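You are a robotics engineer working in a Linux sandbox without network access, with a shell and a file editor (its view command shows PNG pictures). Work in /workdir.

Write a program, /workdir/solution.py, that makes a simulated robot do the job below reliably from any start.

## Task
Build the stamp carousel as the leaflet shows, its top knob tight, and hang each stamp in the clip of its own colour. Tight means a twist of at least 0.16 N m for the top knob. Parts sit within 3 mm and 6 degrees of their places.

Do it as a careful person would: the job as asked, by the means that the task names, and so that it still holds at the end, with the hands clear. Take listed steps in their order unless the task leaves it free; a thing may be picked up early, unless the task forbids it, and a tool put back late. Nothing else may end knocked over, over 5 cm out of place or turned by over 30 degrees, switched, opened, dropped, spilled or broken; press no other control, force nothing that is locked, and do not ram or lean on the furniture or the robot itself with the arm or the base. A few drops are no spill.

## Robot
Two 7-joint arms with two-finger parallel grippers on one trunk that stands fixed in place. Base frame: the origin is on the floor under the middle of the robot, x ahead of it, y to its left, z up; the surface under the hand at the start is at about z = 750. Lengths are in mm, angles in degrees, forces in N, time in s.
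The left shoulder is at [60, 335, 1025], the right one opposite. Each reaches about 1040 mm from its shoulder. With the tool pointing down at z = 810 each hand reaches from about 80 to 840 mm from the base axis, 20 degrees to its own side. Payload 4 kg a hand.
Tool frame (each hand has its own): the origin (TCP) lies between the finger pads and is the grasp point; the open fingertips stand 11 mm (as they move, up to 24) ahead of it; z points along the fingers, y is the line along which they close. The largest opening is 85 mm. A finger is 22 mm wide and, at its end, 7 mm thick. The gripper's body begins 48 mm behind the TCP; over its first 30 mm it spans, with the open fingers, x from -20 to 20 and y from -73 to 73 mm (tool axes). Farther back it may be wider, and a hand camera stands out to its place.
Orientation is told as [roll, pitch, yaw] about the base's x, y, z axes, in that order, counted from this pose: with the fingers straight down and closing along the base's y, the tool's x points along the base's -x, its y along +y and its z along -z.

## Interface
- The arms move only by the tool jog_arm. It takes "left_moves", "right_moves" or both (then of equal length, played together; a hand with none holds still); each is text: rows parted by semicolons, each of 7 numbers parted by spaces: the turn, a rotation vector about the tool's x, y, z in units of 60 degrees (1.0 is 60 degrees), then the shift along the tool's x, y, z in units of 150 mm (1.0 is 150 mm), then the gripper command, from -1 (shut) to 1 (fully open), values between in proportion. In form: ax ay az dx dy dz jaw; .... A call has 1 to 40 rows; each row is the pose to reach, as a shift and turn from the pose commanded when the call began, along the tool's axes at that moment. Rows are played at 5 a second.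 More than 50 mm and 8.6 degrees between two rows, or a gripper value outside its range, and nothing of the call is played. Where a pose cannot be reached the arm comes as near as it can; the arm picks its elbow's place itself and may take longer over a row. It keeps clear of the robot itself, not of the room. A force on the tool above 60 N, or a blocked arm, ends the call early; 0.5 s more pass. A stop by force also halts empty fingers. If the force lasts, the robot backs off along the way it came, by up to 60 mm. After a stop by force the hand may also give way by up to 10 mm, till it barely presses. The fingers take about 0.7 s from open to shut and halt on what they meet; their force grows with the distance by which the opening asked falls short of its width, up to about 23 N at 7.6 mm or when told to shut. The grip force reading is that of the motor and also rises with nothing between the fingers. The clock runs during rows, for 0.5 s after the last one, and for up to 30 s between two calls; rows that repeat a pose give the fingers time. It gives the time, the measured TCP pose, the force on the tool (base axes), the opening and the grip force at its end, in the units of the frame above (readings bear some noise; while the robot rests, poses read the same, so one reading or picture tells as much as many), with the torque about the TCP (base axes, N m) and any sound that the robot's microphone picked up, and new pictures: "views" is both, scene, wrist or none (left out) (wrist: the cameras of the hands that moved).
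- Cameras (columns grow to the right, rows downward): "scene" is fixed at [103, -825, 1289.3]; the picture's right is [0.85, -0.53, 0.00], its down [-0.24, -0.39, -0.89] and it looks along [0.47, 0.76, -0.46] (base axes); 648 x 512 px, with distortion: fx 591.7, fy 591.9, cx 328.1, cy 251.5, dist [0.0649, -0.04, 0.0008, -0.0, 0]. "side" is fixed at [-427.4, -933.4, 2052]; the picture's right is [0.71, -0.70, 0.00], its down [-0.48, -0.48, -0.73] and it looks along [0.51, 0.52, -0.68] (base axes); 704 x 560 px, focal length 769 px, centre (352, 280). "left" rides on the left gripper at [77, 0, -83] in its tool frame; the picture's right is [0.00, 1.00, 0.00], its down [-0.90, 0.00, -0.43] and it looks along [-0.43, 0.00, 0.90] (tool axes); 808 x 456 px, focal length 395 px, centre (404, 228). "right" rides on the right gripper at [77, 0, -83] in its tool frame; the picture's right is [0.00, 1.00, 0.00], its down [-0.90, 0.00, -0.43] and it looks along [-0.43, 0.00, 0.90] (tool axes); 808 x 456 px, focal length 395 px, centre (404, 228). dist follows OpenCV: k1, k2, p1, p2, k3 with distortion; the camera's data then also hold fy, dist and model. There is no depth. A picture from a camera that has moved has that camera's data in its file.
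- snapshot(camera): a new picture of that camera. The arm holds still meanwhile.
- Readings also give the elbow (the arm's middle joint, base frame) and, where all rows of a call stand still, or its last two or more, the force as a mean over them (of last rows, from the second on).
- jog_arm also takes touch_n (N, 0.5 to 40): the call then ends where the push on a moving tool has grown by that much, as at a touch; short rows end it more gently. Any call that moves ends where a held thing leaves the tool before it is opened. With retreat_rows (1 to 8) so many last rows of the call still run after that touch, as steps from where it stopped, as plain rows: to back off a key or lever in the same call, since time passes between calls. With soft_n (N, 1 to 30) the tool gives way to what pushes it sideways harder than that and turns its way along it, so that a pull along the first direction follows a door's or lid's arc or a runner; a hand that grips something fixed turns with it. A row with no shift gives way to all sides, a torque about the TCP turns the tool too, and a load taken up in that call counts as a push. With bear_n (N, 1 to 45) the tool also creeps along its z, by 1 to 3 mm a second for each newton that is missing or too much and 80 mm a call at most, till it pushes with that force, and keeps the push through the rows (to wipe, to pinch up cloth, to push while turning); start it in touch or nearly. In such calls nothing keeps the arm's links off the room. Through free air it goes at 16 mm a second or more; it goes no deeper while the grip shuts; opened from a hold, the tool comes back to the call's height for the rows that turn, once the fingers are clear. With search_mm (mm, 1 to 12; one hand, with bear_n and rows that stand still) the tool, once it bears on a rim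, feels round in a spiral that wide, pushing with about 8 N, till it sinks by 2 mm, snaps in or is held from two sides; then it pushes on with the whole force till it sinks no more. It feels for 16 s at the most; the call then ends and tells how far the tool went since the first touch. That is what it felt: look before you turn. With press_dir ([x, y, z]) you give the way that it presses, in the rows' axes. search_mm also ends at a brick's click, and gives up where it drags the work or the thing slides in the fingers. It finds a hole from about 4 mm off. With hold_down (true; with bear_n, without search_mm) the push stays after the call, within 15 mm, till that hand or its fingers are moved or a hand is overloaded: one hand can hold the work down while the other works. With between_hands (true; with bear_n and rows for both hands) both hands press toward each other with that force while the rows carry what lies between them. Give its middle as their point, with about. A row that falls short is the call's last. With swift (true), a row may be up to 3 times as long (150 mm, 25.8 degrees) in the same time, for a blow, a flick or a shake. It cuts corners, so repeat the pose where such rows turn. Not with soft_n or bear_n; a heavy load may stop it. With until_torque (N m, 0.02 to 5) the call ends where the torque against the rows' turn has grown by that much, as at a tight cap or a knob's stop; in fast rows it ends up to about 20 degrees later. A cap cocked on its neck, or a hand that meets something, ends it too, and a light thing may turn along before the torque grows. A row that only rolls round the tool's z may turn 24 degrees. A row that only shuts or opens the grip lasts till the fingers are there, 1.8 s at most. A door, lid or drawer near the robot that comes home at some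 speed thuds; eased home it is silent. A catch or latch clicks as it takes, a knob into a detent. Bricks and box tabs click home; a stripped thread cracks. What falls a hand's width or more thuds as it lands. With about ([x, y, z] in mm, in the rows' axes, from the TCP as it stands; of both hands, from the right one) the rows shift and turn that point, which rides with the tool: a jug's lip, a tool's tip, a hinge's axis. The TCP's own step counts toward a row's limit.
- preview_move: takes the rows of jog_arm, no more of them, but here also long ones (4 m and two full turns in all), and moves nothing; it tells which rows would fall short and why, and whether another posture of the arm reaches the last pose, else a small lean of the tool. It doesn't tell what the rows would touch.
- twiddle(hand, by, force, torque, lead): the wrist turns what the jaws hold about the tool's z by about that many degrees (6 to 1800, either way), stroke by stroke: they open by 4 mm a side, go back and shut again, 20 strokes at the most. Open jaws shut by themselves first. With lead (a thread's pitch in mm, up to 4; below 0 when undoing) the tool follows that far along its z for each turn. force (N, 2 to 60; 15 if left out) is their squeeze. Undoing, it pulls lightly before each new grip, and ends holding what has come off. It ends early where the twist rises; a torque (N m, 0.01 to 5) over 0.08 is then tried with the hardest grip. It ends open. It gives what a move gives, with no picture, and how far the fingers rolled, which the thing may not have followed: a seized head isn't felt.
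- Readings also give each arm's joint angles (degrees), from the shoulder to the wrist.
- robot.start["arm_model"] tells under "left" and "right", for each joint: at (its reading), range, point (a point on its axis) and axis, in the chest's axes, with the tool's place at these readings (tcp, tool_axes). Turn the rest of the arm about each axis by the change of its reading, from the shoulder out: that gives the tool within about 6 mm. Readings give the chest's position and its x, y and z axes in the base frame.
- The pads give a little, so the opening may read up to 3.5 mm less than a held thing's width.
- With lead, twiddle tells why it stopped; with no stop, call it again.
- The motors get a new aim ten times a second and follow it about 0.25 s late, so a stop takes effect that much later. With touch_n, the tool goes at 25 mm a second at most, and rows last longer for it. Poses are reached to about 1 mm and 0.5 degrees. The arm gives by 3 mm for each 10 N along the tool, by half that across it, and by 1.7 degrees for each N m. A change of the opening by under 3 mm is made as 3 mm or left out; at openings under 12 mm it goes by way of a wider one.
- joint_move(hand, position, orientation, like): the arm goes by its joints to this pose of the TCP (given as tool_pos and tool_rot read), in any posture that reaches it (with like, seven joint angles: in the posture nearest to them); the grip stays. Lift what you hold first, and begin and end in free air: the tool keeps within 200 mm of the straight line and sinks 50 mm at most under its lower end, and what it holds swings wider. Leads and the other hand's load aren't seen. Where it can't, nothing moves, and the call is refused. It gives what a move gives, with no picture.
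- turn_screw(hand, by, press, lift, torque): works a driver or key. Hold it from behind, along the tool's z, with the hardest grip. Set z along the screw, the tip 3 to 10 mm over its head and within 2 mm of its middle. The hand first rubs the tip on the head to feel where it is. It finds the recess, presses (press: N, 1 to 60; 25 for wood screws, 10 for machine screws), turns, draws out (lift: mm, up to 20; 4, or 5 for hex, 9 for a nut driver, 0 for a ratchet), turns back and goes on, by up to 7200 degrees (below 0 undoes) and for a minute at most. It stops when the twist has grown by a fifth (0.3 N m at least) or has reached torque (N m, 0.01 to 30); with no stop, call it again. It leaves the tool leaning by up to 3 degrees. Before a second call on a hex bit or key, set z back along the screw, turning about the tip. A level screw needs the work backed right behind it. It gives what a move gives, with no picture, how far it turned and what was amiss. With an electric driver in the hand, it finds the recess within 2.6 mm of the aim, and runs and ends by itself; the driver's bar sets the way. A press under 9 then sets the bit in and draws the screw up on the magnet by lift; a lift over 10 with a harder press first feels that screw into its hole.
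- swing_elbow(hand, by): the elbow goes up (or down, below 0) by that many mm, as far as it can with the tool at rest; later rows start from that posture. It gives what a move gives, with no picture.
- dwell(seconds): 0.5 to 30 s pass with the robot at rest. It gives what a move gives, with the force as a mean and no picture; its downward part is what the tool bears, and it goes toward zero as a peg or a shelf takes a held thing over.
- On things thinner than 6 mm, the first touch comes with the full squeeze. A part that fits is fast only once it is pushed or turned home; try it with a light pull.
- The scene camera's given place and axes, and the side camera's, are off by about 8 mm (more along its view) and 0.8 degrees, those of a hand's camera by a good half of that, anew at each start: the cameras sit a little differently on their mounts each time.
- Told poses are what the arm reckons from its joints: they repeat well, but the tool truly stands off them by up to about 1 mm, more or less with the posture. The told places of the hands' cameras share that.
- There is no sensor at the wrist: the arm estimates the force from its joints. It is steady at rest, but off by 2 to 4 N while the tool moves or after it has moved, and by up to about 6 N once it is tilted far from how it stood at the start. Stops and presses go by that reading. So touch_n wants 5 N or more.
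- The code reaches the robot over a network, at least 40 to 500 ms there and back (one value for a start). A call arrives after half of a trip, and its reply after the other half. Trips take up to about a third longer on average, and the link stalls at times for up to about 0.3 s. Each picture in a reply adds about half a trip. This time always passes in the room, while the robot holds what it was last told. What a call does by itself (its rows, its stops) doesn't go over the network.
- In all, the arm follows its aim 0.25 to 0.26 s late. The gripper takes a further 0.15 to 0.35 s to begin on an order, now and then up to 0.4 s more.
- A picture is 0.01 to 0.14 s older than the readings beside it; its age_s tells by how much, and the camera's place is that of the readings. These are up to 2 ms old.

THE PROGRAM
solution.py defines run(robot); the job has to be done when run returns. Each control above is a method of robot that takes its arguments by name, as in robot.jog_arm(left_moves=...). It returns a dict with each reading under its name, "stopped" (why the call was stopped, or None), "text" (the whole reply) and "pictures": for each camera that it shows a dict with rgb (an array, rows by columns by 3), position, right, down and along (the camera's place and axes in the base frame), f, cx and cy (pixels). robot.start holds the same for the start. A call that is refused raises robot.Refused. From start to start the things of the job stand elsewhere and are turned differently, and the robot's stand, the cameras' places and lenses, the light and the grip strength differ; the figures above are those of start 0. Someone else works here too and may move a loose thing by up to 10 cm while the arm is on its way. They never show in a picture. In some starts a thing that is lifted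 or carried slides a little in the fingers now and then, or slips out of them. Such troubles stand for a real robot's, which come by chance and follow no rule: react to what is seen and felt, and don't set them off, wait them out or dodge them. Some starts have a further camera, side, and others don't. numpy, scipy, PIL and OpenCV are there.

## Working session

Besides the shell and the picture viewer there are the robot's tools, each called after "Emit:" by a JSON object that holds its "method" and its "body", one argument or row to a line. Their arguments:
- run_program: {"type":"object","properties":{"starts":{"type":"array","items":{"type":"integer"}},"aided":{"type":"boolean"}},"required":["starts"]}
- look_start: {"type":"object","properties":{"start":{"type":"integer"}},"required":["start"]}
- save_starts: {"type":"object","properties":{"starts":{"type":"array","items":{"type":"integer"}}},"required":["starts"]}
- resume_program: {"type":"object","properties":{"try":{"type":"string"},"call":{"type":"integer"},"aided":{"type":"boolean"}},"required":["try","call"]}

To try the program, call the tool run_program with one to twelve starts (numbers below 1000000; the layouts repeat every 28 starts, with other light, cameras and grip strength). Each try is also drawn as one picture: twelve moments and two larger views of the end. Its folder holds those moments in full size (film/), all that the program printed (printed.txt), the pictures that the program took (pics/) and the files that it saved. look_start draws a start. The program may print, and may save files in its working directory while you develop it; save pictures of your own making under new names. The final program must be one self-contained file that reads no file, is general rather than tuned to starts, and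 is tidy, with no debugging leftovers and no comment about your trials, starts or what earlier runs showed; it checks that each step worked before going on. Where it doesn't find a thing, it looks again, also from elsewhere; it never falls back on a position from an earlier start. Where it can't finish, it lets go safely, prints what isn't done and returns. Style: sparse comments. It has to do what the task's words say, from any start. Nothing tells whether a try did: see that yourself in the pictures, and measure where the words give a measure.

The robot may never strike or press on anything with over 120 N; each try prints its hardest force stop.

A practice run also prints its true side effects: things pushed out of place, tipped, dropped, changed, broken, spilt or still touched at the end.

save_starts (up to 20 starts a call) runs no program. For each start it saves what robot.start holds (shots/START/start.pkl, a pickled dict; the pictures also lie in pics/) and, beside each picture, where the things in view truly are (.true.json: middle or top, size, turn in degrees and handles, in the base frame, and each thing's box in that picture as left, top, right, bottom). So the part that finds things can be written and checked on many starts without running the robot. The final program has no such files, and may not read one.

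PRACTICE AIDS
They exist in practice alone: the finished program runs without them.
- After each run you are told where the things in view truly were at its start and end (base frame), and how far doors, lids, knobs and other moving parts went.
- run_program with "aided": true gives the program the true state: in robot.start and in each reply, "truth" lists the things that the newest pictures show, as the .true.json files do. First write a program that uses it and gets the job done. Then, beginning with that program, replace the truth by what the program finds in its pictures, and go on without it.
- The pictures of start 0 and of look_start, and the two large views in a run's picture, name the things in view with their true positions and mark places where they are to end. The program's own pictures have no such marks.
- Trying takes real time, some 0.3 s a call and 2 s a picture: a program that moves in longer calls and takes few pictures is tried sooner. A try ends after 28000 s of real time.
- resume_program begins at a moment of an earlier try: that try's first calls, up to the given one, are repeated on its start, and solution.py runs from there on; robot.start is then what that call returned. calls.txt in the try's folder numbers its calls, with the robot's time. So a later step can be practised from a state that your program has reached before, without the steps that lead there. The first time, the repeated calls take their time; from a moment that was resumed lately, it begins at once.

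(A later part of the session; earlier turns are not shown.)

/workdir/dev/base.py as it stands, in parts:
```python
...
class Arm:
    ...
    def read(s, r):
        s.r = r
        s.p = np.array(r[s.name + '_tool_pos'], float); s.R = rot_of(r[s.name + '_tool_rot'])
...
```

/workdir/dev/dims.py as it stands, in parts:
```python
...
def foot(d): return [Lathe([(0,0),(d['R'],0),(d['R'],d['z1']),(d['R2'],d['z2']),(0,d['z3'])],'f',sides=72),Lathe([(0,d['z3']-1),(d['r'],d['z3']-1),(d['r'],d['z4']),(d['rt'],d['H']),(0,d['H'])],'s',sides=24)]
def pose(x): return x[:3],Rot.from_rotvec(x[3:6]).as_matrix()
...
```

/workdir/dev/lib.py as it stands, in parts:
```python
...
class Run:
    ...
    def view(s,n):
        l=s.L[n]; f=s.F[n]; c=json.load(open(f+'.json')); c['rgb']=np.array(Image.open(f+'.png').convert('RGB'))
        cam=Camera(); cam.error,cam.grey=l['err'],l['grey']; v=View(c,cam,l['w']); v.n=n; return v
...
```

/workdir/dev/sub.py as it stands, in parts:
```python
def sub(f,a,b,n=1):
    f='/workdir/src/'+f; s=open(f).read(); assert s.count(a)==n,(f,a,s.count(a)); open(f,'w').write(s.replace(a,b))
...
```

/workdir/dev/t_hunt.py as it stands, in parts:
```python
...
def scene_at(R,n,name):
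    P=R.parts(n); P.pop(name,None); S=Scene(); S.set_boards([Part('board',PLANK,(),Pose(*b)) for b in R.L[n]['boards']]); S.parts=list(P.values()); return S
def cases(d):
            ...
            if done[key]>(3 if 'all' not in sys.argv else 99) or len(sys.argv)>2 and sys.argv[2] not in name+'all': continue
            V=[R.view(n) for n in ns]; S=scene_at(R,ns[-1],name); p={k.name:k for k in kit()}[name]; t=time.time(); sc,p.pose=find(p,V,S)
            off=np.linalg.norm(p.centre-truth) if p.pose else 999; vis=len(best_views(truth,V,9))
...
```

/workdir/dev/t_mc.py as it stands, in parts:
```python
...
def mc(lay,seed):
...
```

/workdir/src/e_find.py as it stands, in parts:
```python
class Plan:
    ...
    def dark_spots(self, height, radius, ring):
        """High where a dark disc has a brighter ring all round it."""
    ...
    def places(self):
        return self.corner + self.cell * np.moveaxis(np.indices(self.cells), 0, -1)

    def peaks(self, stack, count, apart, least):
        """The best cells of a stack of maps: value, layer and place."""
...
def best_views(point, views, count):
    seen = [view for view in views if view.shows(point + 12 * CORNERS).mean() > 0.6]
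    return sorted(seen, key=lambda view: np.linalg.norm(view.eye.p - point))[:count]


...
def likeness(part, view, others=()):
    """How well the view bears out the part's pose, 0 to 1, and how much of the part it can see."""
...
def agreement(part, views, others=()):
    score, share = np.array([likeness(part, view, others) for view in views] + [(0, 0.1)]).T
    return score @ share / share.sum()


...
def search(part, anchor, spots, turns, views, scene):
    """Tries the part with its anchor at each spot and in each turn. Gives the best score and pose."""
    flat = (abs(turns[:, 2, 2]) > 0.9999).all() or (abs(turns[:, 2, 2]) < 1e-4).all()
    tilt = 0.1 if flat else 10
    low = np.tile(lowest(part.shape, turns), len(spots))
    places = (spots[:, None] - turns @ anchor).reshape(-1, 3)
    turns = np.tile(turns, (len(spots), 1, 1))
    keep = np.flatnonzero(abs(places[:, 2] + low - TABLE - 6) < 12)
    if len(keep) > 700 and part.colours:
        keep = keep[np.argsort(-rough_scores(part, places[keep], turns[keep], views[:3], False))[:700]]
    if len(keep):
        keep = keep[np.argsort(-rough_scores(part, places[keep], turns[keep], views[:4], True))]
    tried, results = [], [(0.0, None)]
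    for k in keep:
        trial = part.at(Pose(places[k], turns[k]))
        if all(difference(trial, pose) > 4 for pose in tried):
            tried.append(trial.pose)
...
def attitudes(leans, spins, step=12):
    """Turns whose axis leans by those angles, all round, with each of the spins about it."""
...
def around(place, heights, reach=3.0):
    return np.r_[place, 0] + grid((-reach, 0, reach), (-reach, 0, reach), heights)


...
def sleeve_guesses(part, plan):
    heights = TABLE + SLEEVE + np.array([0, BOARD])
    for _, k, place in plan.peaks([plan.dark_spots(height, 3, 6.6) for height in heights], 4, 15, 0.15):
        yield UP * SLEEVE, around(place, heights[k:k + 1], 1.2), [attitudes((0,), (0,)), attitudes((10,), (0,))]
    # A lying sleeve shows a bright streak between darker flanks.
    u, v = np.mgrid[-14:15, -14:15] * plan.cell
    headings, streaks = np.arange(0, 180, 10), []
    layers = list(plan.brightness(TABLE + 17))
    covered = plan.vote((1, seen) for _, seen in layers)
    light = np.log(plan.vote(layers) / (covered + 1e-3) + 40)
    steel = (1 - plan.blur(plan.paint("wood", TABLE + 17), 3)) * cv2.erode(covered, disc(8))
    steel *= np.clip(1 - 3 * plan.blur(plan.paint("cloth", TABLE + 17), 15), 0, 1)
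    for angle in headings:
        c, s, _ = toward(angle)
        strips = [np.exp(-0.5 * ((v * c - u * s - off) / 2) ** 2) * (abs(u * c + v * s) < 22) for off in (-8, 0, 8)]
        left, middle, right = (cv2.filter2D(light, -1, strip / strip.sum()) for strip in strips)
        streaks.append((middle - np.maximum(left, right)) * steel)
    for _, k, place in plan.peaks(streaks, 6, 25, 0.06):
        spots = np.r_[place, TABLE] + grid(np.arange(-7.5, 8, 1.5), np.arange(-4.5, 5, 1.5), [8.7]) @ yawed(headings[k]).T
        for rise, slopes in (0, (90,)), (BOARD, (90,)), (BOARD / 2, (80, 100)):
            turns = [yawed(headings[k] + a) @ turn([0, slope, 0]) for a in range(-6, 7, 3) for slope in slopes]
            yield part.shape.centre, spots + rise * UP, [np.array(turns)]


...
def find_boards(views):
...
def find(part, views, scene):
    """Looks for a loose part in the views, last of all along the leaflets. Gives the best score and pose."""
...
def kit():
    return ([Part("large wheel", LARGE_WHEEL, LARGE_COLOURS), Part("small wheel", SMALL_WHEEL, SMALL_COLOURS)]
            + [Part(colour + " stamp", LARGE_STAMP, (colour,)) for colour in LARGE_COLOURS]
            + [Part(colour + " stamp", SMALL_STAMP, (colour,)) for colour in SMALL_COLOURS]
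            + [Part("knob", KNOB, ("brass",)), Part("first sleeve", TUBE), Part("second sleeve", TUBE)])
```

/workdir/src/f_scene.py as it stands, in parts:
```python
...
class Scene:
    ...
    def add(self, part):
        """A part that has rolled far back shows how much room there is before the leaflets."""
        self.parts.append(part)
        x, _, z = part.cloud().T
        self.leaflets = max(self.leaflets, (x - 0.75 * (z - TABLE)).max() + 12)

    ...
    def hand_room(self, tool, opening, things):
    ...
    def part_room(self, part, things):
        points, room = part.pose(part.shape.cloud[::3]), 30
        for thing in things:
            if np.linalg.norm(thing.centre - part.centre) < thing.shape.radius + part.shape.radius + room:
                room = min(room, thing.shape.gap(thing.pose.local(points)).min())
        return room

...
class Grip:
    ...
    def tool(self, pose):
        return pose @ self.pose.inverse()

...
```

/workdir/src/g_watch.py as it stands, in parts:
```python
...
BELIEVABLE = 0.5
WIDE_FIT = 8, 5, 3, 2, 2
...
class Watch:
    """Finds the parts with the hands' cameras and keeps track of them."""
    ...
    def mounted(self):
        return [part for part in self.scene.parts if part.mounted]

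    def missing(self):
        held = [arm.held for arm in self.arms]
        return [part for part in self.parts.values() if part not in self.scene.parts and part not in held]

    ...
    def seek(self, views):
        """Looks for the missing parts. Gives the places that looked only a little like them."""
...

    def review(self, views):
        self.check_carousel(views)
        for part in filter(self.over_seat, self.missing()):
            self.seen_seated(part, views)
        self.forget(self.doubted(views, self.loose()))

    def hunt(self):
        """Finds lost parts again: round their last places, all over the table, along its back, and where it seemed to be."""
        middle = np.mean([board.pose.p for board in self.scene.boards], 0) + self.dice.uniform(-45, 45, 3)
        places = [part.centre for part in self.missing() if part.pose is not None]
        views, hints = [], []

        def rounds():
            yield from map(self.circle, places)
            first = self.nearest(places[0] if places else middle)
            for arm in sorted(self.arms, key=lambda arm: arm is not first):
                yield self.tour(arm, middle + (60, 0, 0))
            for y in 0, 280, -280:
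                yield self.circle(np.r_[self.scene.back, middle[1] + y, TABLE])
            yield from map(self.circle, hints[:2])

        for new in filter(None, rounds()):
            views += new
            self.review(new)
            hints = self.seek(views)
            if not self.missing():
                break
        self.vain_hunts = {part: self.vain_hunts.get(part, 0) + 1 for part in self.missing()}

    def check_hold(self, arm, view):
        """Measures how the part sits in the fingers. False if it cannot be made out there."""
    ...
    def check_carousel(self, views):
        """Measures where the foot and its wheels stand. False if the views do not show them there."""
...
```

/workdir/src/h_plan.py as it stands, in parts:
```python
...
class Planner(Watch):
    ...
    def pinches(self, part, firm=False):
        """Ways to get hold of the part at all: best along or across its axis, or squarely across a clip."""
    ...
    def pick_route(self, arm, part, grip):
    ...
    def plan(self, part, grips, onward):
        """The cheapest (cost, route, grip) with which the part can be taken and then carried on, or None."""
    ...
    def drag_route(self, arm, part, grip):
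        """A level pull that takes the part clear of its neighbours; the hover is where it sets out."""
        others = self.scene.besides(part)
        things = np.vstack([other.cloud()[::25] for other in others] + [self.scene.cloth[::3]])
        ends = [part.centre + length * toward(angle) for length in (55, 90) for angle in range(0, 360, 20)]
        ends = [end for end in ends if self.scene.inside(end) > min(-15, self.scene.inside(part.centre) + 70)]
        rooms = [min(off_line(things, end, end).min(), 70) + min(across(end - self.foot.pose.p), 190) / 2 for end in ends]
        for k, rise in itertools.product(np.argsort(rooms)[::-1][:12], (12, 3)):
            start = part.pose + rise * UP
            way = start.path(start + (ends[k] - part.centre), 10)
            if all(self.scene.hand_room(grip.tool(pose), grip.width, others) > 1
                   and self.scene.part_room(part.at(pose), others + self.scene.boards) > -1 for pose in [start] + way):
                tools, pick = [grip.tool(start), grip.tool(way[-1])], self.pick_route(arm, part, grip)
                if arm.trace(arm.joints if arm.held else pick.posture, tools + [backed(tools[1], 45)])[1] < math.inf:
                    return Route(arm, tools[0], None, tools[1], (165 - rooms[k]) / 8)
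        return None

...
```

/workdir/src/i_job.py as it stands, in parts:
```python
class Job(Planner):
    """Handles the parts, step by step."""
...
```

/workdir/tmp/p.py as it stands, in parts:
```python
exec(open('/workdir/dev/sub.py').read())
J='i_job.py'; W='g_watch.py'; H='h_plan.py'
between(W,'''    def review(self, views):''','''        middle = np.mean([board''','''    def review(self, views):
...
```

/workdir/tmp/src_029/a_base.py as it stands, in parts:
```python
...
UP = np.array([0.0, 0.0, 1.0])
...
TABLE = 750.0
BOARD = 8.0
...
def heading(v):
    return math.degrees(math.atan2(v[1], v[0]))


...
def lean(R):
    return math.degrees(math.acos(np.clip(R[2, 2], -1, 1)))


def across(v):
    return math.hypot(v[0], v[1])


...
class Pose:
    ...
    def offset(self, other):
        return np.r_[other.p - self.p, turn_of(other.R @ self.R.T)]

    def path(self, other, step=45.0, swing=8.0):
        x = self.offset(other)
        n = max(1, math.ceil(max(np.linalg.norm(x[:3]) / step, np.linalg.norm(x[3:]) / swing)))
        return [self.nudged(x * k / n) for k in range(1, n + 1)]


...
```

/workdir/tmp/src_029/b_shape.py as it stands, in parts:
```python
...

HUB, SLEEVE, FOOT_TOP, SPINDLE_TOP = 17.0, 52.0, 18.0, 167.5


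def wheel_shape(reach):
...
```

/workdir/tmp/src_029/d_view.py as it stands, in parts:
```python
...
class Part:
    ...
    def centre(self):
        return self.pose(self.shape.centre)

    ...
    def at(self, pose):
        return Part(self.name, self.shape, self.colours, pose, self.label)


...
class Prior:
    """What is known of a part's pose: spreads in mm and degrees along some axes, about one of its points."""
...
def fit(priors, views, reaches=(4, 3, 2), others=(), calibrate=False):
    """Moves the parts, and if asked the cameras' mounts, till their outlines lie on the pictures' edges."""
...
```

```bash
cd /workdir; cp -r src tmp/src_031; export OMP_NUM_THREADS=1 OPENBLAS_NUM_THREADS=1; cat > tmp/e.py <<'E'
exec(open('dev/sub.py').read())
sub('h_plan.py','''        for k, rise in itertools.product(np.argsort(rooms)[::-1][:12], (12, 3)):
            start = part.pose + rise * UP
            way = start.path(start + (ends[k] - part.centre), 10)
            if all(self.scene.hand_room(grip.tool(pose), grip.width, others) > 1
                   and self.scene.part_room(part.at(pose), others + self.scene.boards) > -1 for pose in [start] + way):
''','''        # The boards slide at a light touch, and the part may hang lower than it seems.
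        boards = [board.at(board.pose + BOARD * UP) for board in self.scene.boards]
        boards = [board for board in boards if self.scene.part_room(part, [board]) > 0]
        for k, rise in itertools.product(np.argsort(rooms)[::-1][:16], (17, 12, 3)):
            start = part.pose + rise * UP
            way = start.path(start + (ends[k] - part.centre), 10)
            if all(self.scene.hand_room(grip.tool(pose), grip.width, others) > 1
                   and self.scene.part_room(part.at(pose), others + boards + self.scene.boards) > -1 for pose in [start] + way):
''')
sub('g_watch.py','''    def review(self, views):
        self.check_carousel(views)
''','''    def check_boards(self, views):
        """Follows a board that has been moved."""
        for found in find_boards(views):
            fit([Prior(found, [10, 10, 0.3, 0.05, 0.05, 5])], views, WIDE_FIT, self.scene.parts)
            board = min(self.scene.boards, key=lambda board: across(board.pose.p - found.pose.p))
            new, old = (agreement(part, views, self.scene.parts) for part in (found, board))
            if new > max(old + 0.15, BELIEVABLE):
                board.pose = found.pose

    def review(self, views):
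        self.check_boards(views)
        self.check_carousel(views)
''')
sub('e_find.py','''    keep = np.flatnonzero(abs(places[:, 2] + low - TABLE - 6) < 12)
''','''    keep = np.flatnonzero((abs(places[:, 2] + low - TABLE - 6) < 12) | (places[:, 2] + low > LARGE_ARMS - 1))
''')
sub('e_find.py','''    heights = TABLE + SLEEVE + np.array([0, BOARD])
    for _, k, place in plan.peaks([plan.dark_spots(height, 3, 6.6) for height in heights], 4, 15, 0.15):
        yield UP * SLEEVE, around(place, heights[k:k + 1], 1.2), [attitudes((0,), (0,)), attitudes((10,), (0,))]
''','''    for floors, count in ((TABLE, TABLE + BOARD), 4), ((LARGE_ARMS,), 1):
        heights = np.array(floors) + SLEEVE
        for _, k, place in plan.peaks([plan.dark_spots(height, 3, 6.6) for height in heights], count, 15, 0.15):
            yield UP * SLEEVE, around(place, heights[k:k + 1], 1.2), [attitudes((0,), (0,)), attitudes((10,), (0,))]
''')
sub('b_shape.py','''HUB, SLEEVE, FOOT_TOP, SPINDLE_TOP = 17.0, 52.0, 18.0, 167.5
''','''HUB, SLEEVE, FOOT_TOP, SPINDLE_TOP = 17.0, 52.0, 18.0, 167.5
LARGE_ARMS = TABLE + FOOT_TOP + SLEEVE + 5
''')
E
python tmp/e.py; grep -n "TABLE" src/a_base.py; cat > tmp/q.py <<'E'
exec(open('/workdir/dev/t_hunt.py').read().split("if __name__")[0])
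for d in ['031_start80','031_start62','031_start64','031_start61']:
  R,C=cases(d); seen=set()
  for name,ns,truth,was in C:
    if ns[0] in seen: continue
    seen.add(ns[0])
    if len(seen)>14: break
    S=scene_at(R,ns[-1],name); V=[R.view(n) for n in ns]; t=time.time(); out=[]
    for found in find_boards(V):
        fit([Prior(found, [10, 10, 0.3, 0.05, 0.05, 5])], V, WIDE_FIT, S.parts)
        board = min(S.boards, key=lambda board: across(board.pose.p - found.pose.p))
        new, old = (agreement(part, V, S.parts) for part in (found, board))
        out.append('%s new %.2f old %.2f %s'%(board.pose.offset(found.pose)[[0,1,2,5]],new,old,'MOVE'*int(new>max(old+.15,.5))))
    print(d,ns[0],len(ns),out,'%.1f'%(time.time()-t),flush=True)
E
python tmp/q.py
```

```text
11:TABLE = 750.0
031_start80 239 3 ['[-0.51  1.08  1.08  0.18] new 0.84 old 0.54 MOVE', '[ 1.48 37.52  1.14  0.32] new 0.24 old 0.68 '] 0.4
031_start80 340 3 ['[ 0.89 -0.21  0.33  0.02] new 0.85 old 0.82 '] 0.3
031_start80 346 6 ['[ 0.15  0.15 -0.56 -0.06] new 0.85 old 0.82 '] 0.4
031_start80 358 3 ['[ 0.48  0.24 -0.04  0.07] new 0.82 old 0.82 '] 0.3
031_start80 364 3 ['[ 0.41  0.26 -0.09 -0.01] new 0.84 old 0.83 '] 0.3
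031_start80 386 3 ['[ 12.2   42.53   0.05 -13.65] new 0.82 old 0.24 MOVE'] 0.3
031_start80 392 6 ['[ 11.51  43.01  -0.7  -13.67] new 0.85 old 0.23 MOVE'] 0.4
031_start80 406 6 ['[-0.11  0.2   0.33  0.08] new 0.86 old 0.85 '] 0.4
031_start80 418 3 ['[ 0.32 -0.41  0.45  0.08] new 0.81 old 0.77 '] 0.3
031_start80 425 3 ['[ 11.05  42.75  -0.24 -13.7 ] new 0.85 old 0.21 MOVE'] 0.3
031_start80 432 3 ['[-0.36 -0.01  0.04  0.08] new 0.81 old 0.82 '] 0.3
031_start80 439 3 ['[ 12.08  42.72  -0.02 -13.72] new 0.83 old 0.21 MOVE'] 0.2
031_start80 453 3 ['[ 12.06  42.78  -0.06 -13.67] new 0.82 old 0.21 MOVE'] 0.2
031_start80 471 3 ['[ 12.1   42.94  -0.09 -13.65] new 0.81 old 0.21 MOVE'] 0.3
031_start62 134 3 ['[-0.15  0.09 -0.26  0.07] new 0.81 old 0.79 ', '[ 0.55 -0.38  1.5  -0.11] new 0.76 old 0.62 '] 0.3
031_start62 279 3 ['[0.07 0.03 0.03 0.08] new 0.81 old 0.81 ', '[-1.59 -0.55  1.17  0.05] new 0.74 old 0.59 '] 0.3
031_start62 285 6 ['[-0.19 -0.53 -0.73  0.09] new 0.84 old 0.76 '] 0.3
031_start62 299 6 ['[-0.21  0.31  0.39  0.06] new 0.88 old 0.86 '] 0.4
031_start62 311 3 ['[-0.63 -0.67  0.88  0.09] new 0.84 old 0.66 MOVE'] 0.3
031_start62 318 3 ['[-0.94 -0.44 -0.37  0.09] new 0.82 old 0.70 '] 0.2
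031_start62 325 3 ['[-0.56  0.23  0.79  0.12] new 0.85 old 0.76 '] 0.3
031_start62 332 3 ['[-0.2   0.19 -0.16  0.05] new 0.81 old 0.80 ', '[ 0.63 -0.44  1.36 -0.04] new 0.69 old 0.59 '] 0.3
031_start62 350 3 ['[ 0.15 -0.01 -0.01  0.02] new 0.82 old 0.82 ', '[-1.11 -0.6   1.14  0.07] new 0.74 old 0.62 '] 0.3
031_start62 356 6 ['[-0.48 -0.45 -0.79  0.04] new 0.86 old 0.77 '] 0.3
031_start62 369 6 ['[-0.39 -0.24  0.35  0.09] new 0.87 old 0.85 '] 0.4
031_start62 397 3 ['[-0.01 -0.04 -0.26  0.01] new 0.83 old 0.81 '] 0.2
031_start62 425 3 ['[ 0.01 -0.13 -0.47  0.08] new 0.82 old 0.79 '] 0.2
031_start62 492 3 ['[0.01 0.09 0.02 0.11] new 0.82 old 0.81 ', '[-1.08 -0.51  1.2   0.02] new 0.73 old 0.59 '] 0.3
031_start64 158 3 ['[1.4  0.78 1.54 0.06] new 0.72 old 0.70 ', '[-0.29  0.44  0.84 -0.02] new 0.71 old 0.69 '] 0.3
031_start64 258 3 ['[-1.17  0.38  1.04  0.18] new 0.70 old 0.70 ', '[-0.33  0.26  0.77 -0.07] new 0.74 old 0.72 '] 0.3
031_start64 264 6 ['[-0.1  -0.19 -0.74 -0.08] new 0.84 old 0.78 '] 0.3
031_start64 278 6 ['[0.07 0.03 0.39 0.1 ] new 0.84 old 0.84 '] 0.4
031_start64 291 3 ['[-1.39 -0.23  0.88 -0.05] new 0.75 old 0.77 ', '[20.62 19.65  1.4  20.02] new 0.20 old 0.62 '] 0.3
031_start64 297 3 ['[-0.41 -0.32 -0.38 -0.11] new 0.75 old 0.71 '] 0.2
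031_start64 304 3 ['[-0.68  0.08  0.49  0.03] new 0.85 old 0.78 '] 0.3
031_start64 310 3 [] 0.2
031_start64 331 3 ['[-1.17  0.53  1.16  0.08] new 0.68 old 0.69 ', '[-0.28  0.21  0.86 -0.13] new 0.76 old 0.74 '] 0.3
031_start64 337 6 ['[-0.11 -0.39 -0.84 -0.05] new 0.82 old 0.75 '] 0.3
031_start64 350 6 ['[-0.17 -0.27  0.3   0.06] new 0.87 old 0.86 '] 0.4
031_start64 363 3 ['[-1.45 -0.23  0.8  -0.06] new 0.74 old 0.77 ', '[-1.71 12.82  1.42  0.13] new 0.39 old 0.68 '] 0.3
031_start64 369 3 ['[-0.46 -1.04 -0.15 -0.1 ] new 0.70 old 0.64 '] 0.2
031_start64 376 3 ['[-0.81  0.02  0.42  0.04] new 0.84 old 0.78 '] 0.3
031_start61 28 6 ['[ 0.14  0.05 -0.11 -0.02] new 0.88 old 0.87 '] 0.4
031_start61 228 3 ['[-0.06  0.23 -0.24 -0.24] new 0.82 old 0.80 '] 0.3
031_start61 294 3 ['[ 0.35  1.4   0.61 -0.15] new 0.85 old 0.52 MOVE', '[-0.34  4.87  0.76 -0.06] new 0.55 old 0.76 '] 0.3
031_start61 393 3 ['[ 0.85  1.37  0.55 -0.13] new 0.78 old 0.51 MOVE', '[-0.31 -0.27  0.75 -0.1 ] new 0.80 old 0.73 '] 0.3
031_start61 470 3 ['[-0.17 -0.27  0.6  -0.09] new 0.80 old 0.77 ', '[ 1.18  1.6   0.91 -0.19] new 0.78 old 0.44 MOVE'] 0.4
031_start61 538 3 ['[-0.31  0.53 -0.41 -0.41] new 0.78 old 0.72 '] 0.3
031_start61 626 3 ['[ 0.78  1.61  0.47 -0.1 ] new 0.82 old 0.45 MOVE', '[-0.54  2.05  0.87 -1.46] new 0.58 old 0.76 '] 0.3
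031_start61 718 3 ['[-0.22  0.99  0.79 -0.11] new 0.75 old 0.62 ', '[-0.07 -0.04  0.7   0.07] new 0.76 old 0.73 '] 0.3
031_start61 739 3 ['[-0.24 -0.47  0.02 -0.03] new 0.86 old 0.81 ', '[  5.93 -12.59   1.26  -6.39] new 0.39 old 0.57 '] 0.3
031_start61 832 3 ['[-0.05  0.32 -0.36 -0.37] new 0.78 old 0.76 '] 0.3
```

```bash
cd /workdir; export OMP_NUM_THREADS=1 OPENBLAS_NUM_THREADS=1; cat > tmp/e.py <<'E'
exec(open('dev/sub.py').read())
sub('g_watch.py','''            if new > max(old + 0.15, BELIEVABLE):
''','''            if new > BELIEVABLE + 0.1 and old < BELIEVABLE - 0.1:
''')
sub('../dev/t_hunt.py','''p={k.name:k for k in kit()}[name]; t=time.time();''','''p={k.name:k for k in kit()}[name]; t=time.time(); Watch.check_boards(type('W',(),dict(scene=S)),V);''')
E
python tmp/e.py; (python dev/t_hunt.py 031_start80 sleeve > tmp/o1.txt &  python dev/t_hunt.py 031_start64,031_start62 sleeve > tmp/o2.txt; wait); cat tmp/o1.txt tmp/o2.txt
```

```text
031_start80 340 3 second sleeve [448.  68. 764.] vis 3 0.40 wrong (array([874.02,  56.38, 767.95]), 'lean 90') 2.7s
031_start80 346 6 second sleeve [448.  68. 764.] vis 5 0.78 OK (array([448.48,  68.77, 762.93]), 'lean 102') 2.3s
031_start80 358 3 second sleeve [448.  68. 764.] vis 3 0.68 OK (array([448.5,  68.7, 763.5]), 'lean 102') 3.0s
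031_start80 386 3 second sleeve [431. 155. 758.] vis 3 0.85 OK (array([431.97, 155.83, 757.8 ]), 'lean 90') 1.0s
031_start80 392 6 second sleeve [431. 155. 758.] vis 5 0.82 OK (array([432.51, 156.24, 758.77]), 'lean 90') 1.3s
031_start80 406 6 second sleeve [431. 155. 758.] vis 0 0.46 wrong (array([ 892.11, -501.37,  767.63]), 'lean 90') 3.6s
031_start80 471 3 second sleeve [428. 152. 758.] vis 3 0.84 OK (array([428.75, 152.17, 757.59]), 'lean 90') 1.5s
031_start80 489 3 second sleeve [433. 156. 759.] vis 3 0.83 OK (array([433.66, 156.18, 758.57]), 'lean 90') 1.2s
031_start80 508 3 second sleeve [435. 158. 758.] vis 3 0.86 OK (array([435.72, 158.6 , 758.08]), 'lean 90') 1.4s
031_start80 527 3 second sleeve [437. 161. 758.] vis 3 0.85 OK (array([438.05, 161.72, 757.68]), 'lean 90') 1.0s
031_start80 533 6 second sleeve [437. 161. 758.] vis 5 0.84 OK (array([438.65, 161.87, 758.77]), 'lean 90') 1.5s
031_start80 547 6 second sleeve [437. 161. 758.] vis 0 0.50 wrong (array([ 895.02, -502.31,  762.25]), 'lean 83') 3.9s
031_start80 612 3 second sleeve [400. 115. 758.] vis 3 0.86 OK (array([400.22, 115.59, 757.95]), 'lean 90') 1.4s
031_start80 631 3 second sleeve [406. 124. 758.] vis 3 0.84 OK (array([406.64, 124.55, 758.87]), 'lean 90') 1.9s
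031_start80 650 3 second sleeve [412. 135. 758.] vis 3 0.82 OK (array([413.12, 135.29, 758.06]), 'lean 90') 1.5s
031_start80 668 3 second sleeve [409. 130. 758.] vis 3 0.81 OK (array([409.76, 130.21, 758.86]), 'lean 90') 1.2s
031_start64 258 3 second sleeve [486.  27. 851.] vis 3 0.72 OK (array([486.04,  27.42, 849.32]), 'lean 0') 2.0s
031_start64 264 6 second sleeve [486.  27. 851.] vis 2 0.45 wrong (array([381.8 , -62.9 , 759.43]), 'lean 90') 4.2s
031_start64 278 6 second sleeve [486.  27. 851.] vis 2 0.45 wrong (array([790.46, -32.54, 760.6 ]), 'lean 90') 4.3s
031_start62 279 3 second sleeve [366.  20. 758.] vis 3 0.38 wrong (array([ 713.7 , -133.79,  760.59]), 'lean 90') 3.5s
031_start62 285 6 second sleeve [366.  20. 758.] vis 4 0.73 OK (array([365.52,  21.46, 758.88]), 'lean 90') 1.5s
031_start62 299 6 second sleeve [366.  20. 758.] vis 2 0.45 wrong (array([352.73,  77.59, 758.91]), 'lean 90') 3.7s
031_start62 397 3 second sleeve [320.  99. 758.] vis 3 0.80 OK (array([320.48,  98.78, 758.86]), 'lean 90') 1.0s
031_start62 425 3 second sleeve [410. 159. 784.] vis 3 0.78 OK (array([410.06, 158.72, 783.41]), 'lean 0') 0.5s
```

```bash
cd /workdir; export OMP_NUM_THREADS=1 OPENBLAS_NUM_THREADS=1; cat > tmp/q.py <<'E'
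exec(open('/workdir/dev/t_hunt.py').read().split("if __name__")[0])
R,C=cases('031_start62'); C=[c for c in C if c[0]=='second sleeve']
acc=[]
for i,(name,ns,truth,was) in enumerate(C[:10]):
    if i==7: acc=[]
    acc+=ns; S=scene_at(R,ns[-1],name); V=[R.view(n) for n in acc]; p={k.name:k for k in kit()}[name]
    sc,p.pose=find(p,V,S); near=best_views(truth,V,5)
    s2,q=find(p,V[-len(ns):],S)
    print(i,len(V),'%.2f'%sc,p.centre,'| alone %.2f'%s2,q and p.at(q).centre,[v.n for v in near], flush=True)
    if i==1: T=p.at(q); print([(v.n,np.round(likeness(T,v,S.parts),2)) for v in V])
E
python tmp/q.py
```

```text
0 3 0.38 [ 713.7  -133.79  760.59] | alone 0.38 [ 713.7  -133.79  760.59] [279, 281, 283]
1 9 0.59 [365.63  20.53 758.86] | alone 0.73 [365.52  21.46 758.88] [279, 289, 281, 283, 287]
[(279, array([0.54, 0.91])), (281, array([0.28, 0.76])), (283, array([0.32, 0.26])), (285, array([0.93, 1.  ])), (287, array([0.82, 0.94])), (289, array([0.17, 0.44])), (291, array([0., 0.])), (293, array([0., 0.])), (295, array([0.62, 1.  ]))]
2 15 0.59 [365.63  20.53 758.86] | alone 0.45 [352.73  77.59 758.91] [279, 289, 281, 283, 287]
3 18 0.59 [365.64  20.52 758.86] | alone 0.55 [405.76 -11.01 772.6 ] [279, 289, 281, 283, 287]
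4 21 0.59 [365.64  20.52 758.86] | alone 0.45 [426.14  41.2  770.79] [279, 289, 281, 283, 287]
5 24 0.59 [365.66  20.51 758.86] | alone 0.46 [ 748.57 -328.46  758.04] [279, 289, 281, 283, 287]
6 27 0.60 [366.16  20.02 758.89] | alone 0.59 [365.84  20.48 758.9 ] [279, 289, 334, 336, 332]
7 3 0.47 [371.28  15.04 759.59] | alone 0.47 [371.28  15.04 759.59] [350, 352, 354]
8 9 0.55 [365.07  21.81 758.88] | alone 0.73 [365.3   22.09 758.89] [350, 352, 354, 356, 366]
9 15 0.62 [365.54  20.8  757.47] | alone 0.48 [ 802.42 -354.12  758.92] [350, 352, 354, 356, 369]
```

```bash
cd /workdir; export OMP_NUM_THREADS=1 OPENBLAS_NUM_THREADS=1; cat > tmp/e.py <<'E'
exec(open('dev/sub.py').read())
sub('g_watch.py','''            views += new
            self.review(new)
            hints = self.seek(views)
            if not self.missing():
''','''            self.review(new)
            hints = self.seek(views + new)
            if views:
                self.seek(new)
            views += new
            if not self.missing():
''')
E
python tmp/e.py; cat dev/dry.py | head -80; cat dev/t_mc.py | head -70; awk 'length>130' src/*.py
```

```text
import sys
exec(open('/workdir/dev/lib.py').read())
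class Fake:
    class Refused(Exception): pass
    def __init__(s, lay):
        s.start=pickle.load(open(f'shots/{lay}/start.pkl','rb')); s.arms={}; s.n=0; s.low=99
    def bind(s, job):
        s.job=job
        for a in job.arms: s.arms[a.name]=dict(arm=a,q=a.joints.copy(),pose=a.tool,w=85.)
    def reply(s,**k):
        r=dict(stopped=None,text='',time=s.n,**k); s.n+=1
        for n,a in s.arms.items():
            r[n+'_joint angles']=a['q']; r[n+'_grip_width']=a['w']; r[n+'_ft_force']=np.zeros(3)
            r[n+'_tool_pos']=a['pose'].p-a['arm'].offsets[0]; r[n+'_tool_rot']=Rotation.from_matrix(a['pose'].R@DOWN).as_euler('xyz',degrees=True)
        return r
    def jog_arm(s,left_moves=None,right_moves=None,**k):
        a=s.arms['left' if left_moves else 'right']; P=a['pose']
        for row in (left_moves or right_moves).split(';'):
            x=np.array(row.split(),float); g=P@Pose(x[3:6]*150,turn(x[:3]*60)); q=a['arm'].chain.follow(a['q'],g)
            if q is None or a['arm'].chain.margin(q)<0: print('   FALLS SHORT',g.p,a['q']); break
            a['q'],a['pose']=q,g; a['w']=42.5*(x[6]+1) if x[6]>-0.99 else s.gw
        return s.reply()
    def joint_move(s,hand,position,orientation,like):
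        a=s.arms[hand]; a['q']=np.array(like); a['pose']=Pose(position+a['arm'].offsets[0],Rotation.from_euler('xyz',orientation,degrees=True).as_matrix()@DOWN); return s.reply()
    def twiddle(s,hand,**k):
        s.arms[hand]['w']=44; r=s.reply(**{'fingers rolled':10}); r['stopped']='torque asked'; return r
def dry(lay,edit=None):
    rb=Fake(lay); job=Job(rb); rb.bind(job); P,B=load_found(lay); T0=time.time()
    job.scene.set_boards(B); job.foot.pose=[p for p in P if p.name=='foot'][0].pose; job.scene.parts=[job.foot]
    for p in P:
        if p.name!='foot': job.parts[p.name].pose=p.pose; job.scene.parts.append(job.parts[p.name])
    if edit: edit(job)
    _pick=job.pick; out=[]
    def pick(part,route,grip):
        rb.gw=grip.width; out.append('%s%s/%s%s t%.0f c%.0f'%('' if grip.firm else 'DRAG ',part.name[:4]+part.name.split()[-1][0],route.arm.name[0],'' if lean(part.pose.R)<5 else ' L%.0f'%lean(part.pose.R),grip.tilt(),route.cost)); return _pick(part,route,grip)
    job.pick=pick
    def hold(arm,view): arm.held.pose=arm.tool@arm.grip.pose; return True
    job.check_hold=hold; job.check_carousel=lambda v:True; job.doubted=lambda v,p:[]; job.find_carousel=lambda:[]
    def seated(part,views): part.mounted=True; return True
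    job.seen_seated=seated
    def hunt():
        for p in job.missing(): print('   hunt',p.name); job.scene.parts.append(p)
    job.hunt=hunt
    f0=job.foot.pose.p
    try: job.prepare(); job.build()
    except Trouble as t: print('  TROUBLE',t)
    job.finish(); print(lay,'%.0fs'%(time.time()-T0),'calls',rb.n,f0[:2].round(),job.foot.pose.p[:2].round(),job.undone(),'|',', '.join(out),flush=True)
Arm.look=lambda s:None
def fit(*a,**k): pass
def agreement(*a,**k): return 1
if __name__=='__main__':
    for l in sys.argv[1:]: dry(int(l))
def mk(lay):
    rb=Fake(lay); job=Job(rb); rb.bind(job); P,B=load_found(lay)
    job.scene.set_boards(B); job.foot.pose=[p for p in P if p.name=='foot'][0].pose; job.scene.parts=[job.foot]
    for p in P:
        if p.name!='foot': job.parts[p.name].pose=p.pose; job.scene.parts.append(job.parts[p.name])
    job.site=job.foot.pose.p
    return job
# python dev/t_mc.py seed lay...  -> whole dry jobs with noisy estimates, slips and moved parts
import sys, io, contextlib, collections, traceback
src=open('/workdir/dev/t_drop.py').read(); exec(src[:src.index('lay=int(sys.argv[1])')])
LAYS=pickle.load(open('tmp/lays.pkl','rb'))
def rest_at(job,part,rng,place,keep=False):
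    for k in range(300):
        if part.shape is KNOB: l,s=rng.choice([0,68,68,68,180]),0
        elif part.shape is TUBE: l,s=rng.choice([0,90,90,90]),0
        elif is_wheel(part): l,s=rng.choice([0,0,0,0,180]),0
        elif part.shape is LARGE_STAMP: l,s=rng.choice([0,93,93]),rng.choice([90,270])
        else: l,s=rng.choice([0,89,89]),rng.choice([0,90,180,270])
        R=part.pose.R if keep else yawed(rng.uniform(0,360))@turn([0,l,0])@yawed(s)
        c=np.r_[place[:2],0]+(50 if keep else rng.uniform(0,90+k))*toward(rng.uniform(0,360))
        if job.scene.inside(c)<-40 or c[0]>job.scene.back-20: continue
        old=part.pose; part.pose=Pose(c-R@part.shape.centre,R); ground(job,part)
        if job.scene.part_room(part,job.scene.besides(part,job.foot))>.5 and across(part.centre-job.foot.pose.p)>(25 if lean(R)>45 else 72)+45*is_wheel(part)+70*keep: return True
        part.pose=old
def mc(lay,seed):
    rng=np.random.default_rng(seed*100+lay); R=Run(LAYS[lay][0]); job=job_at(R,LAYS[lay][1]); rb=job.arms[0].robot; out=[]; rig(job,rb,out)
    bias=rng.uniform(-1.5,1); slips=[3]
    def noise(p): 
        if p is not job.foot and not p.mounted:
            ground(job,p); p.pose=Pose(p.centre+np.r_[rng.normal(0,.7,2),bias]-yawed(a:=rng.normal(0,2))@p.pose.R@p.shape.centre,yawed(a)@p.pose.R)
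    _pd=job.put_down
    def put_down(arm,avoid=None):
        p=arm.held; _pd(arm,avoid); noise(p)
    job.put_down=put_down
    def hunt():
        for p in job.missing(): job.scene.add(p); noise(p)
    job.hunt=hunt
    def seated(part,views):
        if part in job.scene.parts: part.mounted=True
        return part.mounted
    for arm in job.arms:
        def swing(goal,posture,arm=arm,_s=arm.swing):
            if arm.held and arm.held is not job.foot and slips[0] and rng.random()<.1:
                slips[0]-=1; p=arm.let_go(); arm.jaws(arm.grip.width+9)
                rest_at(job,p,rng,arm.aim.p+rng.random()*(goal.p-arm.aim.p)); out.append('SLIP(%s r%.0f L%.0f)'%(p.name[:6],across(p.centre-job.foot.pose.p),lean(p.pose.R))); raise Mishap('slip')
            return _s(goal,posture)
        arm.swing=swing
    moved=rng.choice(list(job.parts)); _cp=job.check_pick; todo=[job.parts[moved]]
    def check_pick(arm,part):
        if part in todo and not part.mounted:
            todo.clear()
            if rest_at(job,part,rng,part.centre,True): job.forget([part]); out.append('MOVED'); raise Mishap('moved')
        return _cp(arm,part)
    job.check_pick=check_pick
    f=io.StringIO(); t=time.time()
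    with contextlib.redirect_stdout(f):
        try: job.prepare(); job.build()
        except Trouble as e: print('TROUBLE',e)
        except Exception: print(traceback.format_exc())
        job.finish()
    msgs=collections.Counter(m for m in f.getvalue().split('\n') if m not in('','slip','moved'))
    top=collections.Counter(o.split('/')[0] for o in out if '/' in o).most_common(1)[0]
    bad=job.undone() or top[1]>7 or msgs
    print(lay,seed,'%.0fs'%(time.time()-t),'FAIL' if job.undone() else 'ok',len(out),top,dict(msgs) or '',', '.join(out) if bad else '',flush=True)
if __name__=='__main__':
    for seed in map(int,sys.argv[1].split(',')):
        for lay in (map(int,sys.argv[2:]) if sys.argv[2:] else sorted(LAYS)): mc(lay,seed)
```

```bash
cd /workdir; export OMP_NUM_THREADS=1 OPENBLAS_NUM_THREADS=1; (timeout 500 python dev/t_mc.py 11 > tmp/o1.txt 2>&1 & timeout 500 python dev/t_mc.py 12 > tmp/o2.txt 2>&1; wait); cut -c1-420 tmp/o1.txt tmp/o2.txt
```

```text
0 11 35s ok 30 ('red ', 6)  
1 11 31s ok 22 ('teal', 4)  
2 11 22s ok 22 ('pink', 4)  
3 11 23s ok 29 ('yell', 4)  
4 11 28s ok 24 ('red ', 3)  
5 11 18s ok 18 ('yell', 2) {'the left hand found no way there': 1} foot/r t0, firs/l t0, larg/l t0, gree/l t0, blue/l t0, yell/l L12 t-34, yell/l t0, red /l L88 t58, seco/r t0, MOVED, seco/r t0, smal/r t0, knob/r t0, teal/r t0, oran/r t-25, pink/r t0, purp/r L92 t45, purp/r t0
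6 11 16s ok 24 ('blue', 4)  
7 11 18s ok 20 ('gree', 3)  
8 11 16s ok 19 ('teal', 3)  
9 11 19s ok 21 ('red ', 3)  
10 11 53s FAIL 8 ('firs', 2) {'the left hand found no way there': 13, 'TROUBLE the large wheel could not be mounted': 1} foot/r t0, firs/l t0, MOVED, firs/l t0, larg/l t0, SLIP(large  r120 L180), yell/r t0, larg/l L180 t-135
11 11 35s ok 26 ('gree', 3)  
12 11 21s ok 24 ('yell', 4)  
13 11 16s ok 19 ('gree', 3)  
14 11 15s ok 21 ('blue', 3)  
15 11 35s ok 26 ('yell', 4)  
16 11 24s ok 22 ('pink', 5)  
17 11 20s ok 28 ('seco', 4)  
18 11 20s ok 25 ('firs', 3)  
20 11 23s ok 29 ('firs', 4)  
0 12 26s ok 24 ('gree', 3)  
1 12 14s ok 20 ('pink', 3)  
2 12 20s ok 24 ('oran', 4)  
3 12 27s ok 27 ('knob', 4)  
4 12 15s ok 24 ('red ', 4)  
5 12 19s ok 19 ('gree', 2) {'the left hand found no way there': 1} foot/r t0, firs/l t0, larg/l t0, gree/l t0, MOVED, gree/r t0, blue/l t0, yell/l L12 t-34, SLIP(yellow r395 L0), yell/l t-34, red /l L88 t58, seco/r t0, smal/r t0, knob/r t0, teal/r t0, oran/r t-25, pink/r t0, purp/r L92 t45, purp/r t0
```

```bash
cd /workdir; export OMP_NUM_THREADS=1 OPENBLAS_NUM_THREADS=1; cat > tmp/q.py <<'E'
import faulthandler,sys
src=open('/workdir/dev/t_mc.py').read().split("if __name__=='__main__':\n    for seed")[0]
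exec(src)
for n in 'make_room','shift','drag','put_down','plan_shift':
    def w(self,*a,_f=getattr(Job,n),_n=n):
        t=time.time()
        try: r=_f(self,*a); return r
        finally: sys.stderr.write('%s %s %s %.1fs\n'%(_n,getattr(a[0],'name',''),(getattr(a[0],'pose',None) and (a[0].centre.round(),round(lean(a[0].pose.R)), round(across(a[0].centre-self.foot.pose.p)))),time.time()-t))
    setattr(Job,n,w)
mc(int(sys.argv[1]),int(sys.argv[2]))
E
(timeout 240 python tmp/q.py 6 12 > tmp/o1.txt 2>&1 & timeout 240 python tmp/q.py 10 11 > tmp/o2.txt 2>&1; wait); cut -c1-200 tmp/o1.txt | head -60; cut -c1-200 tmp/o2.txt | head -30
```

```text
plan_shift red stamp (array([478., -29., 774.]), 93, 48) 2.8s
shift red stamp (array([478., -29., 774.]), 93, 48) 2.8s
drag red stamp (array([478., -29., 774.]), 93, 48) 8.1s
make_room red stamp (array([478., -29., 774.]), 93, 48) 10.8s
plan_shift red stamp (array([477., -29., 774.]), 93, 47) 2.7s
shift red stamp (array([477., -29., 774.]), 93, 47) 2.7s
drag red stamp (array([477., -29., 774.]), 93, 47) 8.1s
make_room red stamp (array([477., -29., 774.]), 93, 47) 10.8s
plan_shift red stamp (array([479., -29., 774.]), 93, 48) 2.7s
shift red stamp (array([479., -29., 774.]), 93, 48) 2.7s
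drag red stamp (array([479., -29., 774.]), 93, 48) 8.3s
make_room red stamp (array([479., -29., 774.]), 93, 48) 11.0s
plan_shift red stamp (array([478., -28., 774.]), 93, 46) 2.8s
shift red stamp (array([478., -28., 774.]), 93, 46) 2.8s
drag red stamp (array([478., -28., 774.]), 93, 46) 8.4s
make_room red stamp (array([478., -28., 774.]), 93, 46) 11.1s
plan_shift red stamp (array([478., -28., 774.]), 93, 46) 2.8s
shift red stamp (array([478., -28., 774.]), 93, 46) 2.8s
drag red stamp (array([478., -28., 774.]), 93, 46) 8.4s
make_room red stamp (array([478., -28., 774.]), 93, 46) 11.2s
plan_shift red stamp (array([477., -28., 774.]), 93, 46) 2.8s
shift red stamp (array([477., -28., 774.]), 93, 46) 2.8s
drag red stamp (array([477., -28., 774.]), 93, 46) 8.0s
make_room red stamp (array([477., -28., 774.]), 93, 46) 10.8s
plan_shift red stamp (array([477., -27., 774.]), 93, 45) 2.6s
shift red stamp (array([477., -27., 774.]), 93, 45) 2.6s
drag red stamp (array([477., -27., 774.]), 93, 45) 7.8s
make_room red stamp (array([477., -27., 774.]), 93, 45) 10.4s
plan_shift red stamp (array([477., -28., 774.]), 93, 46) 2.6s
shift red stamp (array([477., -28., 774.]), 93, 46) 2.6s
drag red stamp (array([477., -28., 774.]), 93, 46) 8.2s
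make_room red stamp (array([477., -28., 774.]), 93, 46) 10.8s
plan_shift red stamp (array([477., -28., 774.]), 93, 46) 2.6s
shift red stamp (array([477., -28., 774.]), 93, 46) 2.6s
drag red stamp (array([477., -28., 774.]), 93, 46) 8.0s
make_room red stamp (array([477., -28., 774.]), 93, 46) 10.7s
plan_shift red stamp (array([478., -27., 774.]), 93, 46) 2.6s
shift red stamp (array([478., -27., 774.]), 93, 46) 2.6s
drag red stamp (array([478., -27., 774.]), 93, 46) 8.0s
make_room red stamp (array([478., -27., 774.]), 93, 46) 10.6s
plan_shift red stamp (array([478., -27., 774.]), 93, 46) 2.8s
shift red stamp (array([478., -27., 774.]), 93, 46) 2.8s
drag red stamp (array([478., -27., 774.]), 93, 46) 7.9s
make_room red stamp (array([478., -27., 774.]), 93, 46) 10.7s
plan_shift red stamp (array([477., -27., 774.]), 93, 45) 2.6s
shift red stamp (array([477., -27., 774.]), 93, 45) 2.6s
drag red stamp (array([477., -27., 774.]), 93, 45) 7.9s
make_room red stamp (array([477., -27., 774.]), 93, 45) 10.5s
plan_shift red stamp (array([477., -27., 774.]), 93, 45) 2.5s
shift red stamp (array([477., -27., 774.]), 93, 45) 2.5s
drag red stamp (array([477., -27., 774.]), 93, 45) 7.5s
make_room red stamp (array([477., -27., 774.]), 93, 45) 10.0s
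plan_shift red stamp (array([476., -28., 774.]), 93, 45) 2.4s
shift red stamp (array([476., -28., 774.]), 93, 45) 2.4s
plan_shift blue stamp (array([370., 373., 762.]), 88, 373) 0.4s
put_down left None 0.3s
shift blue stamp (array([505., 316., 768.]), 90, 312) 0.7s
make_room blue stamp (array([505., 316., 768.]), 90, 312) 3.1s
plan_shift red stamp (array([476., -28., 774.]), 93, 45) 2.4s
shift red stamp (array([476., -28., 774.]), 93, 45) 2.4s
plan_shift large wheel (array([472., 105., 758.]), 180, 120) 3.2s
shift large wheel (array([472., 105., 758.]), 180, 120) 3.2s
plan_shift large wheel (array([472., 105., 758.]), 180, 120) 3.7s
plan_shift yellow stamp (array([352., 119., 780.]), 0, 172) 0.9s
put_down right None 0.2s
shift yellow stamp (array([ 610., -106.,  780.]), 0, 176) 1.1s
make_room large wheel (array([472., 105., 758.]), 180, 120) 8.0s
plan_shift large wheel (array([472., 105., 758.]), 180, 120) 3.4s
put_down left None 3.7s
shift large wheel (array([472., 105., 829.]), 180, 120) 7.2s
make_room large wheel (array([472., 105., 829.]), 180, 120) 7.2s
put_down left None 2.9s
put_down left None 2.7s
put_down left None 2.7s
put_down left None 2.6s
put_down left None 2.6s
put_down left None 2.7s
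put_down left None 2.7s
put_down left None 2.6s
put_down left None 2.7s
put_down left None 2.7s
put_down left None 2.7s
put_down left None 2.7s
put_down left None 2.7s
10 11 54s FAIL 8 ('firs', 2) {'the left hand found no way there': 13, 'TROUBLE the large wheel could not be mounted': 1} foot/r t0, firs/l t0, MOVED, firs/l t0, larg/l t0, SLIP(large  r120 L180), yell
```

```bash
cd /workdir; export OMP_NUM_THREADS=1 OPENBLAS_NUM_THREADS=1; cat > tmp/q.py <<'E'
import sys
src=open('/workdir/dev/t_mc.py').read().split("if __name__=='__main__':\n    for seed")[0]
exec(src)
def drag(self,part):
    P=self.pinches(part); w=lambda *a: sys.stderr.write(' '.join(map(str,a))+'\n')
    w(part.name,part.centre-self.foot.pose.p,part.pose.R[:,2],[ (m.name,(m.centre-self.foot.pose.p).round()) for m in self.mounted()], self.foot.pose.p,[(b.pose.p,heading(b.pose.R[:,0])) for b in self.scene.boards])
    w(len(P),'pinches')
    for c,g in P[:30]:
        t=g.tool(part.pose)
        w('%.1f'%c,g.waist,g.width,g.opening,t.R[:,2],[ (bool(r:=self.pick_route(a,part,g)), r and bool(self.drag_route(a,part,g))) for a in self.arms])
    os._exit(0)
Job.drag=drag
mc(6,12)
E
timeout 400 python tmp/q.py 2>&1 | cut -c1-600
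```

```text
red stamp [ 28.73 -38.12  23.85] [-0.87 -0.49 -0.05] [('first sleeve', array([ 0.,  0., 44.])), ('large wheel', array([ 0.,  0., 78.])), ('yellow stamp', array([64.,  0., 64.])), ('green stamp', array([ 0., 64., 64.]))] [449.69   9.08 750.17] [(array([472.86, 239.43, 748.51]), 13.028865551330187), (array([ 450.11, -282.35,  748.29]), -0.8834909679402605)]
4 pinches
15.2 [ 0.  0. 53.] 66.55894108283923 78.55894108283923 [-0.22  0.84 -0.5 ] [(False, None), (False, None)]
19.3 [ 0.  0. 53.] 26.88384287061973 38.88384287061973 [ 0.61  0.61 -0.5 ] [(False, None), (False, None)]
20.4 [ 0.    0.   37.67] 68.55816615540124 80.55816615540124 [ 0.    0.87 -0.5 ] [(False, None), (False, None)]
20.8 [ 0.  0. 53.] 27.624324155913435 39.624324155913435 [ 0.43  0.75 -0.5 ] [(False, None), (False, None)]
```

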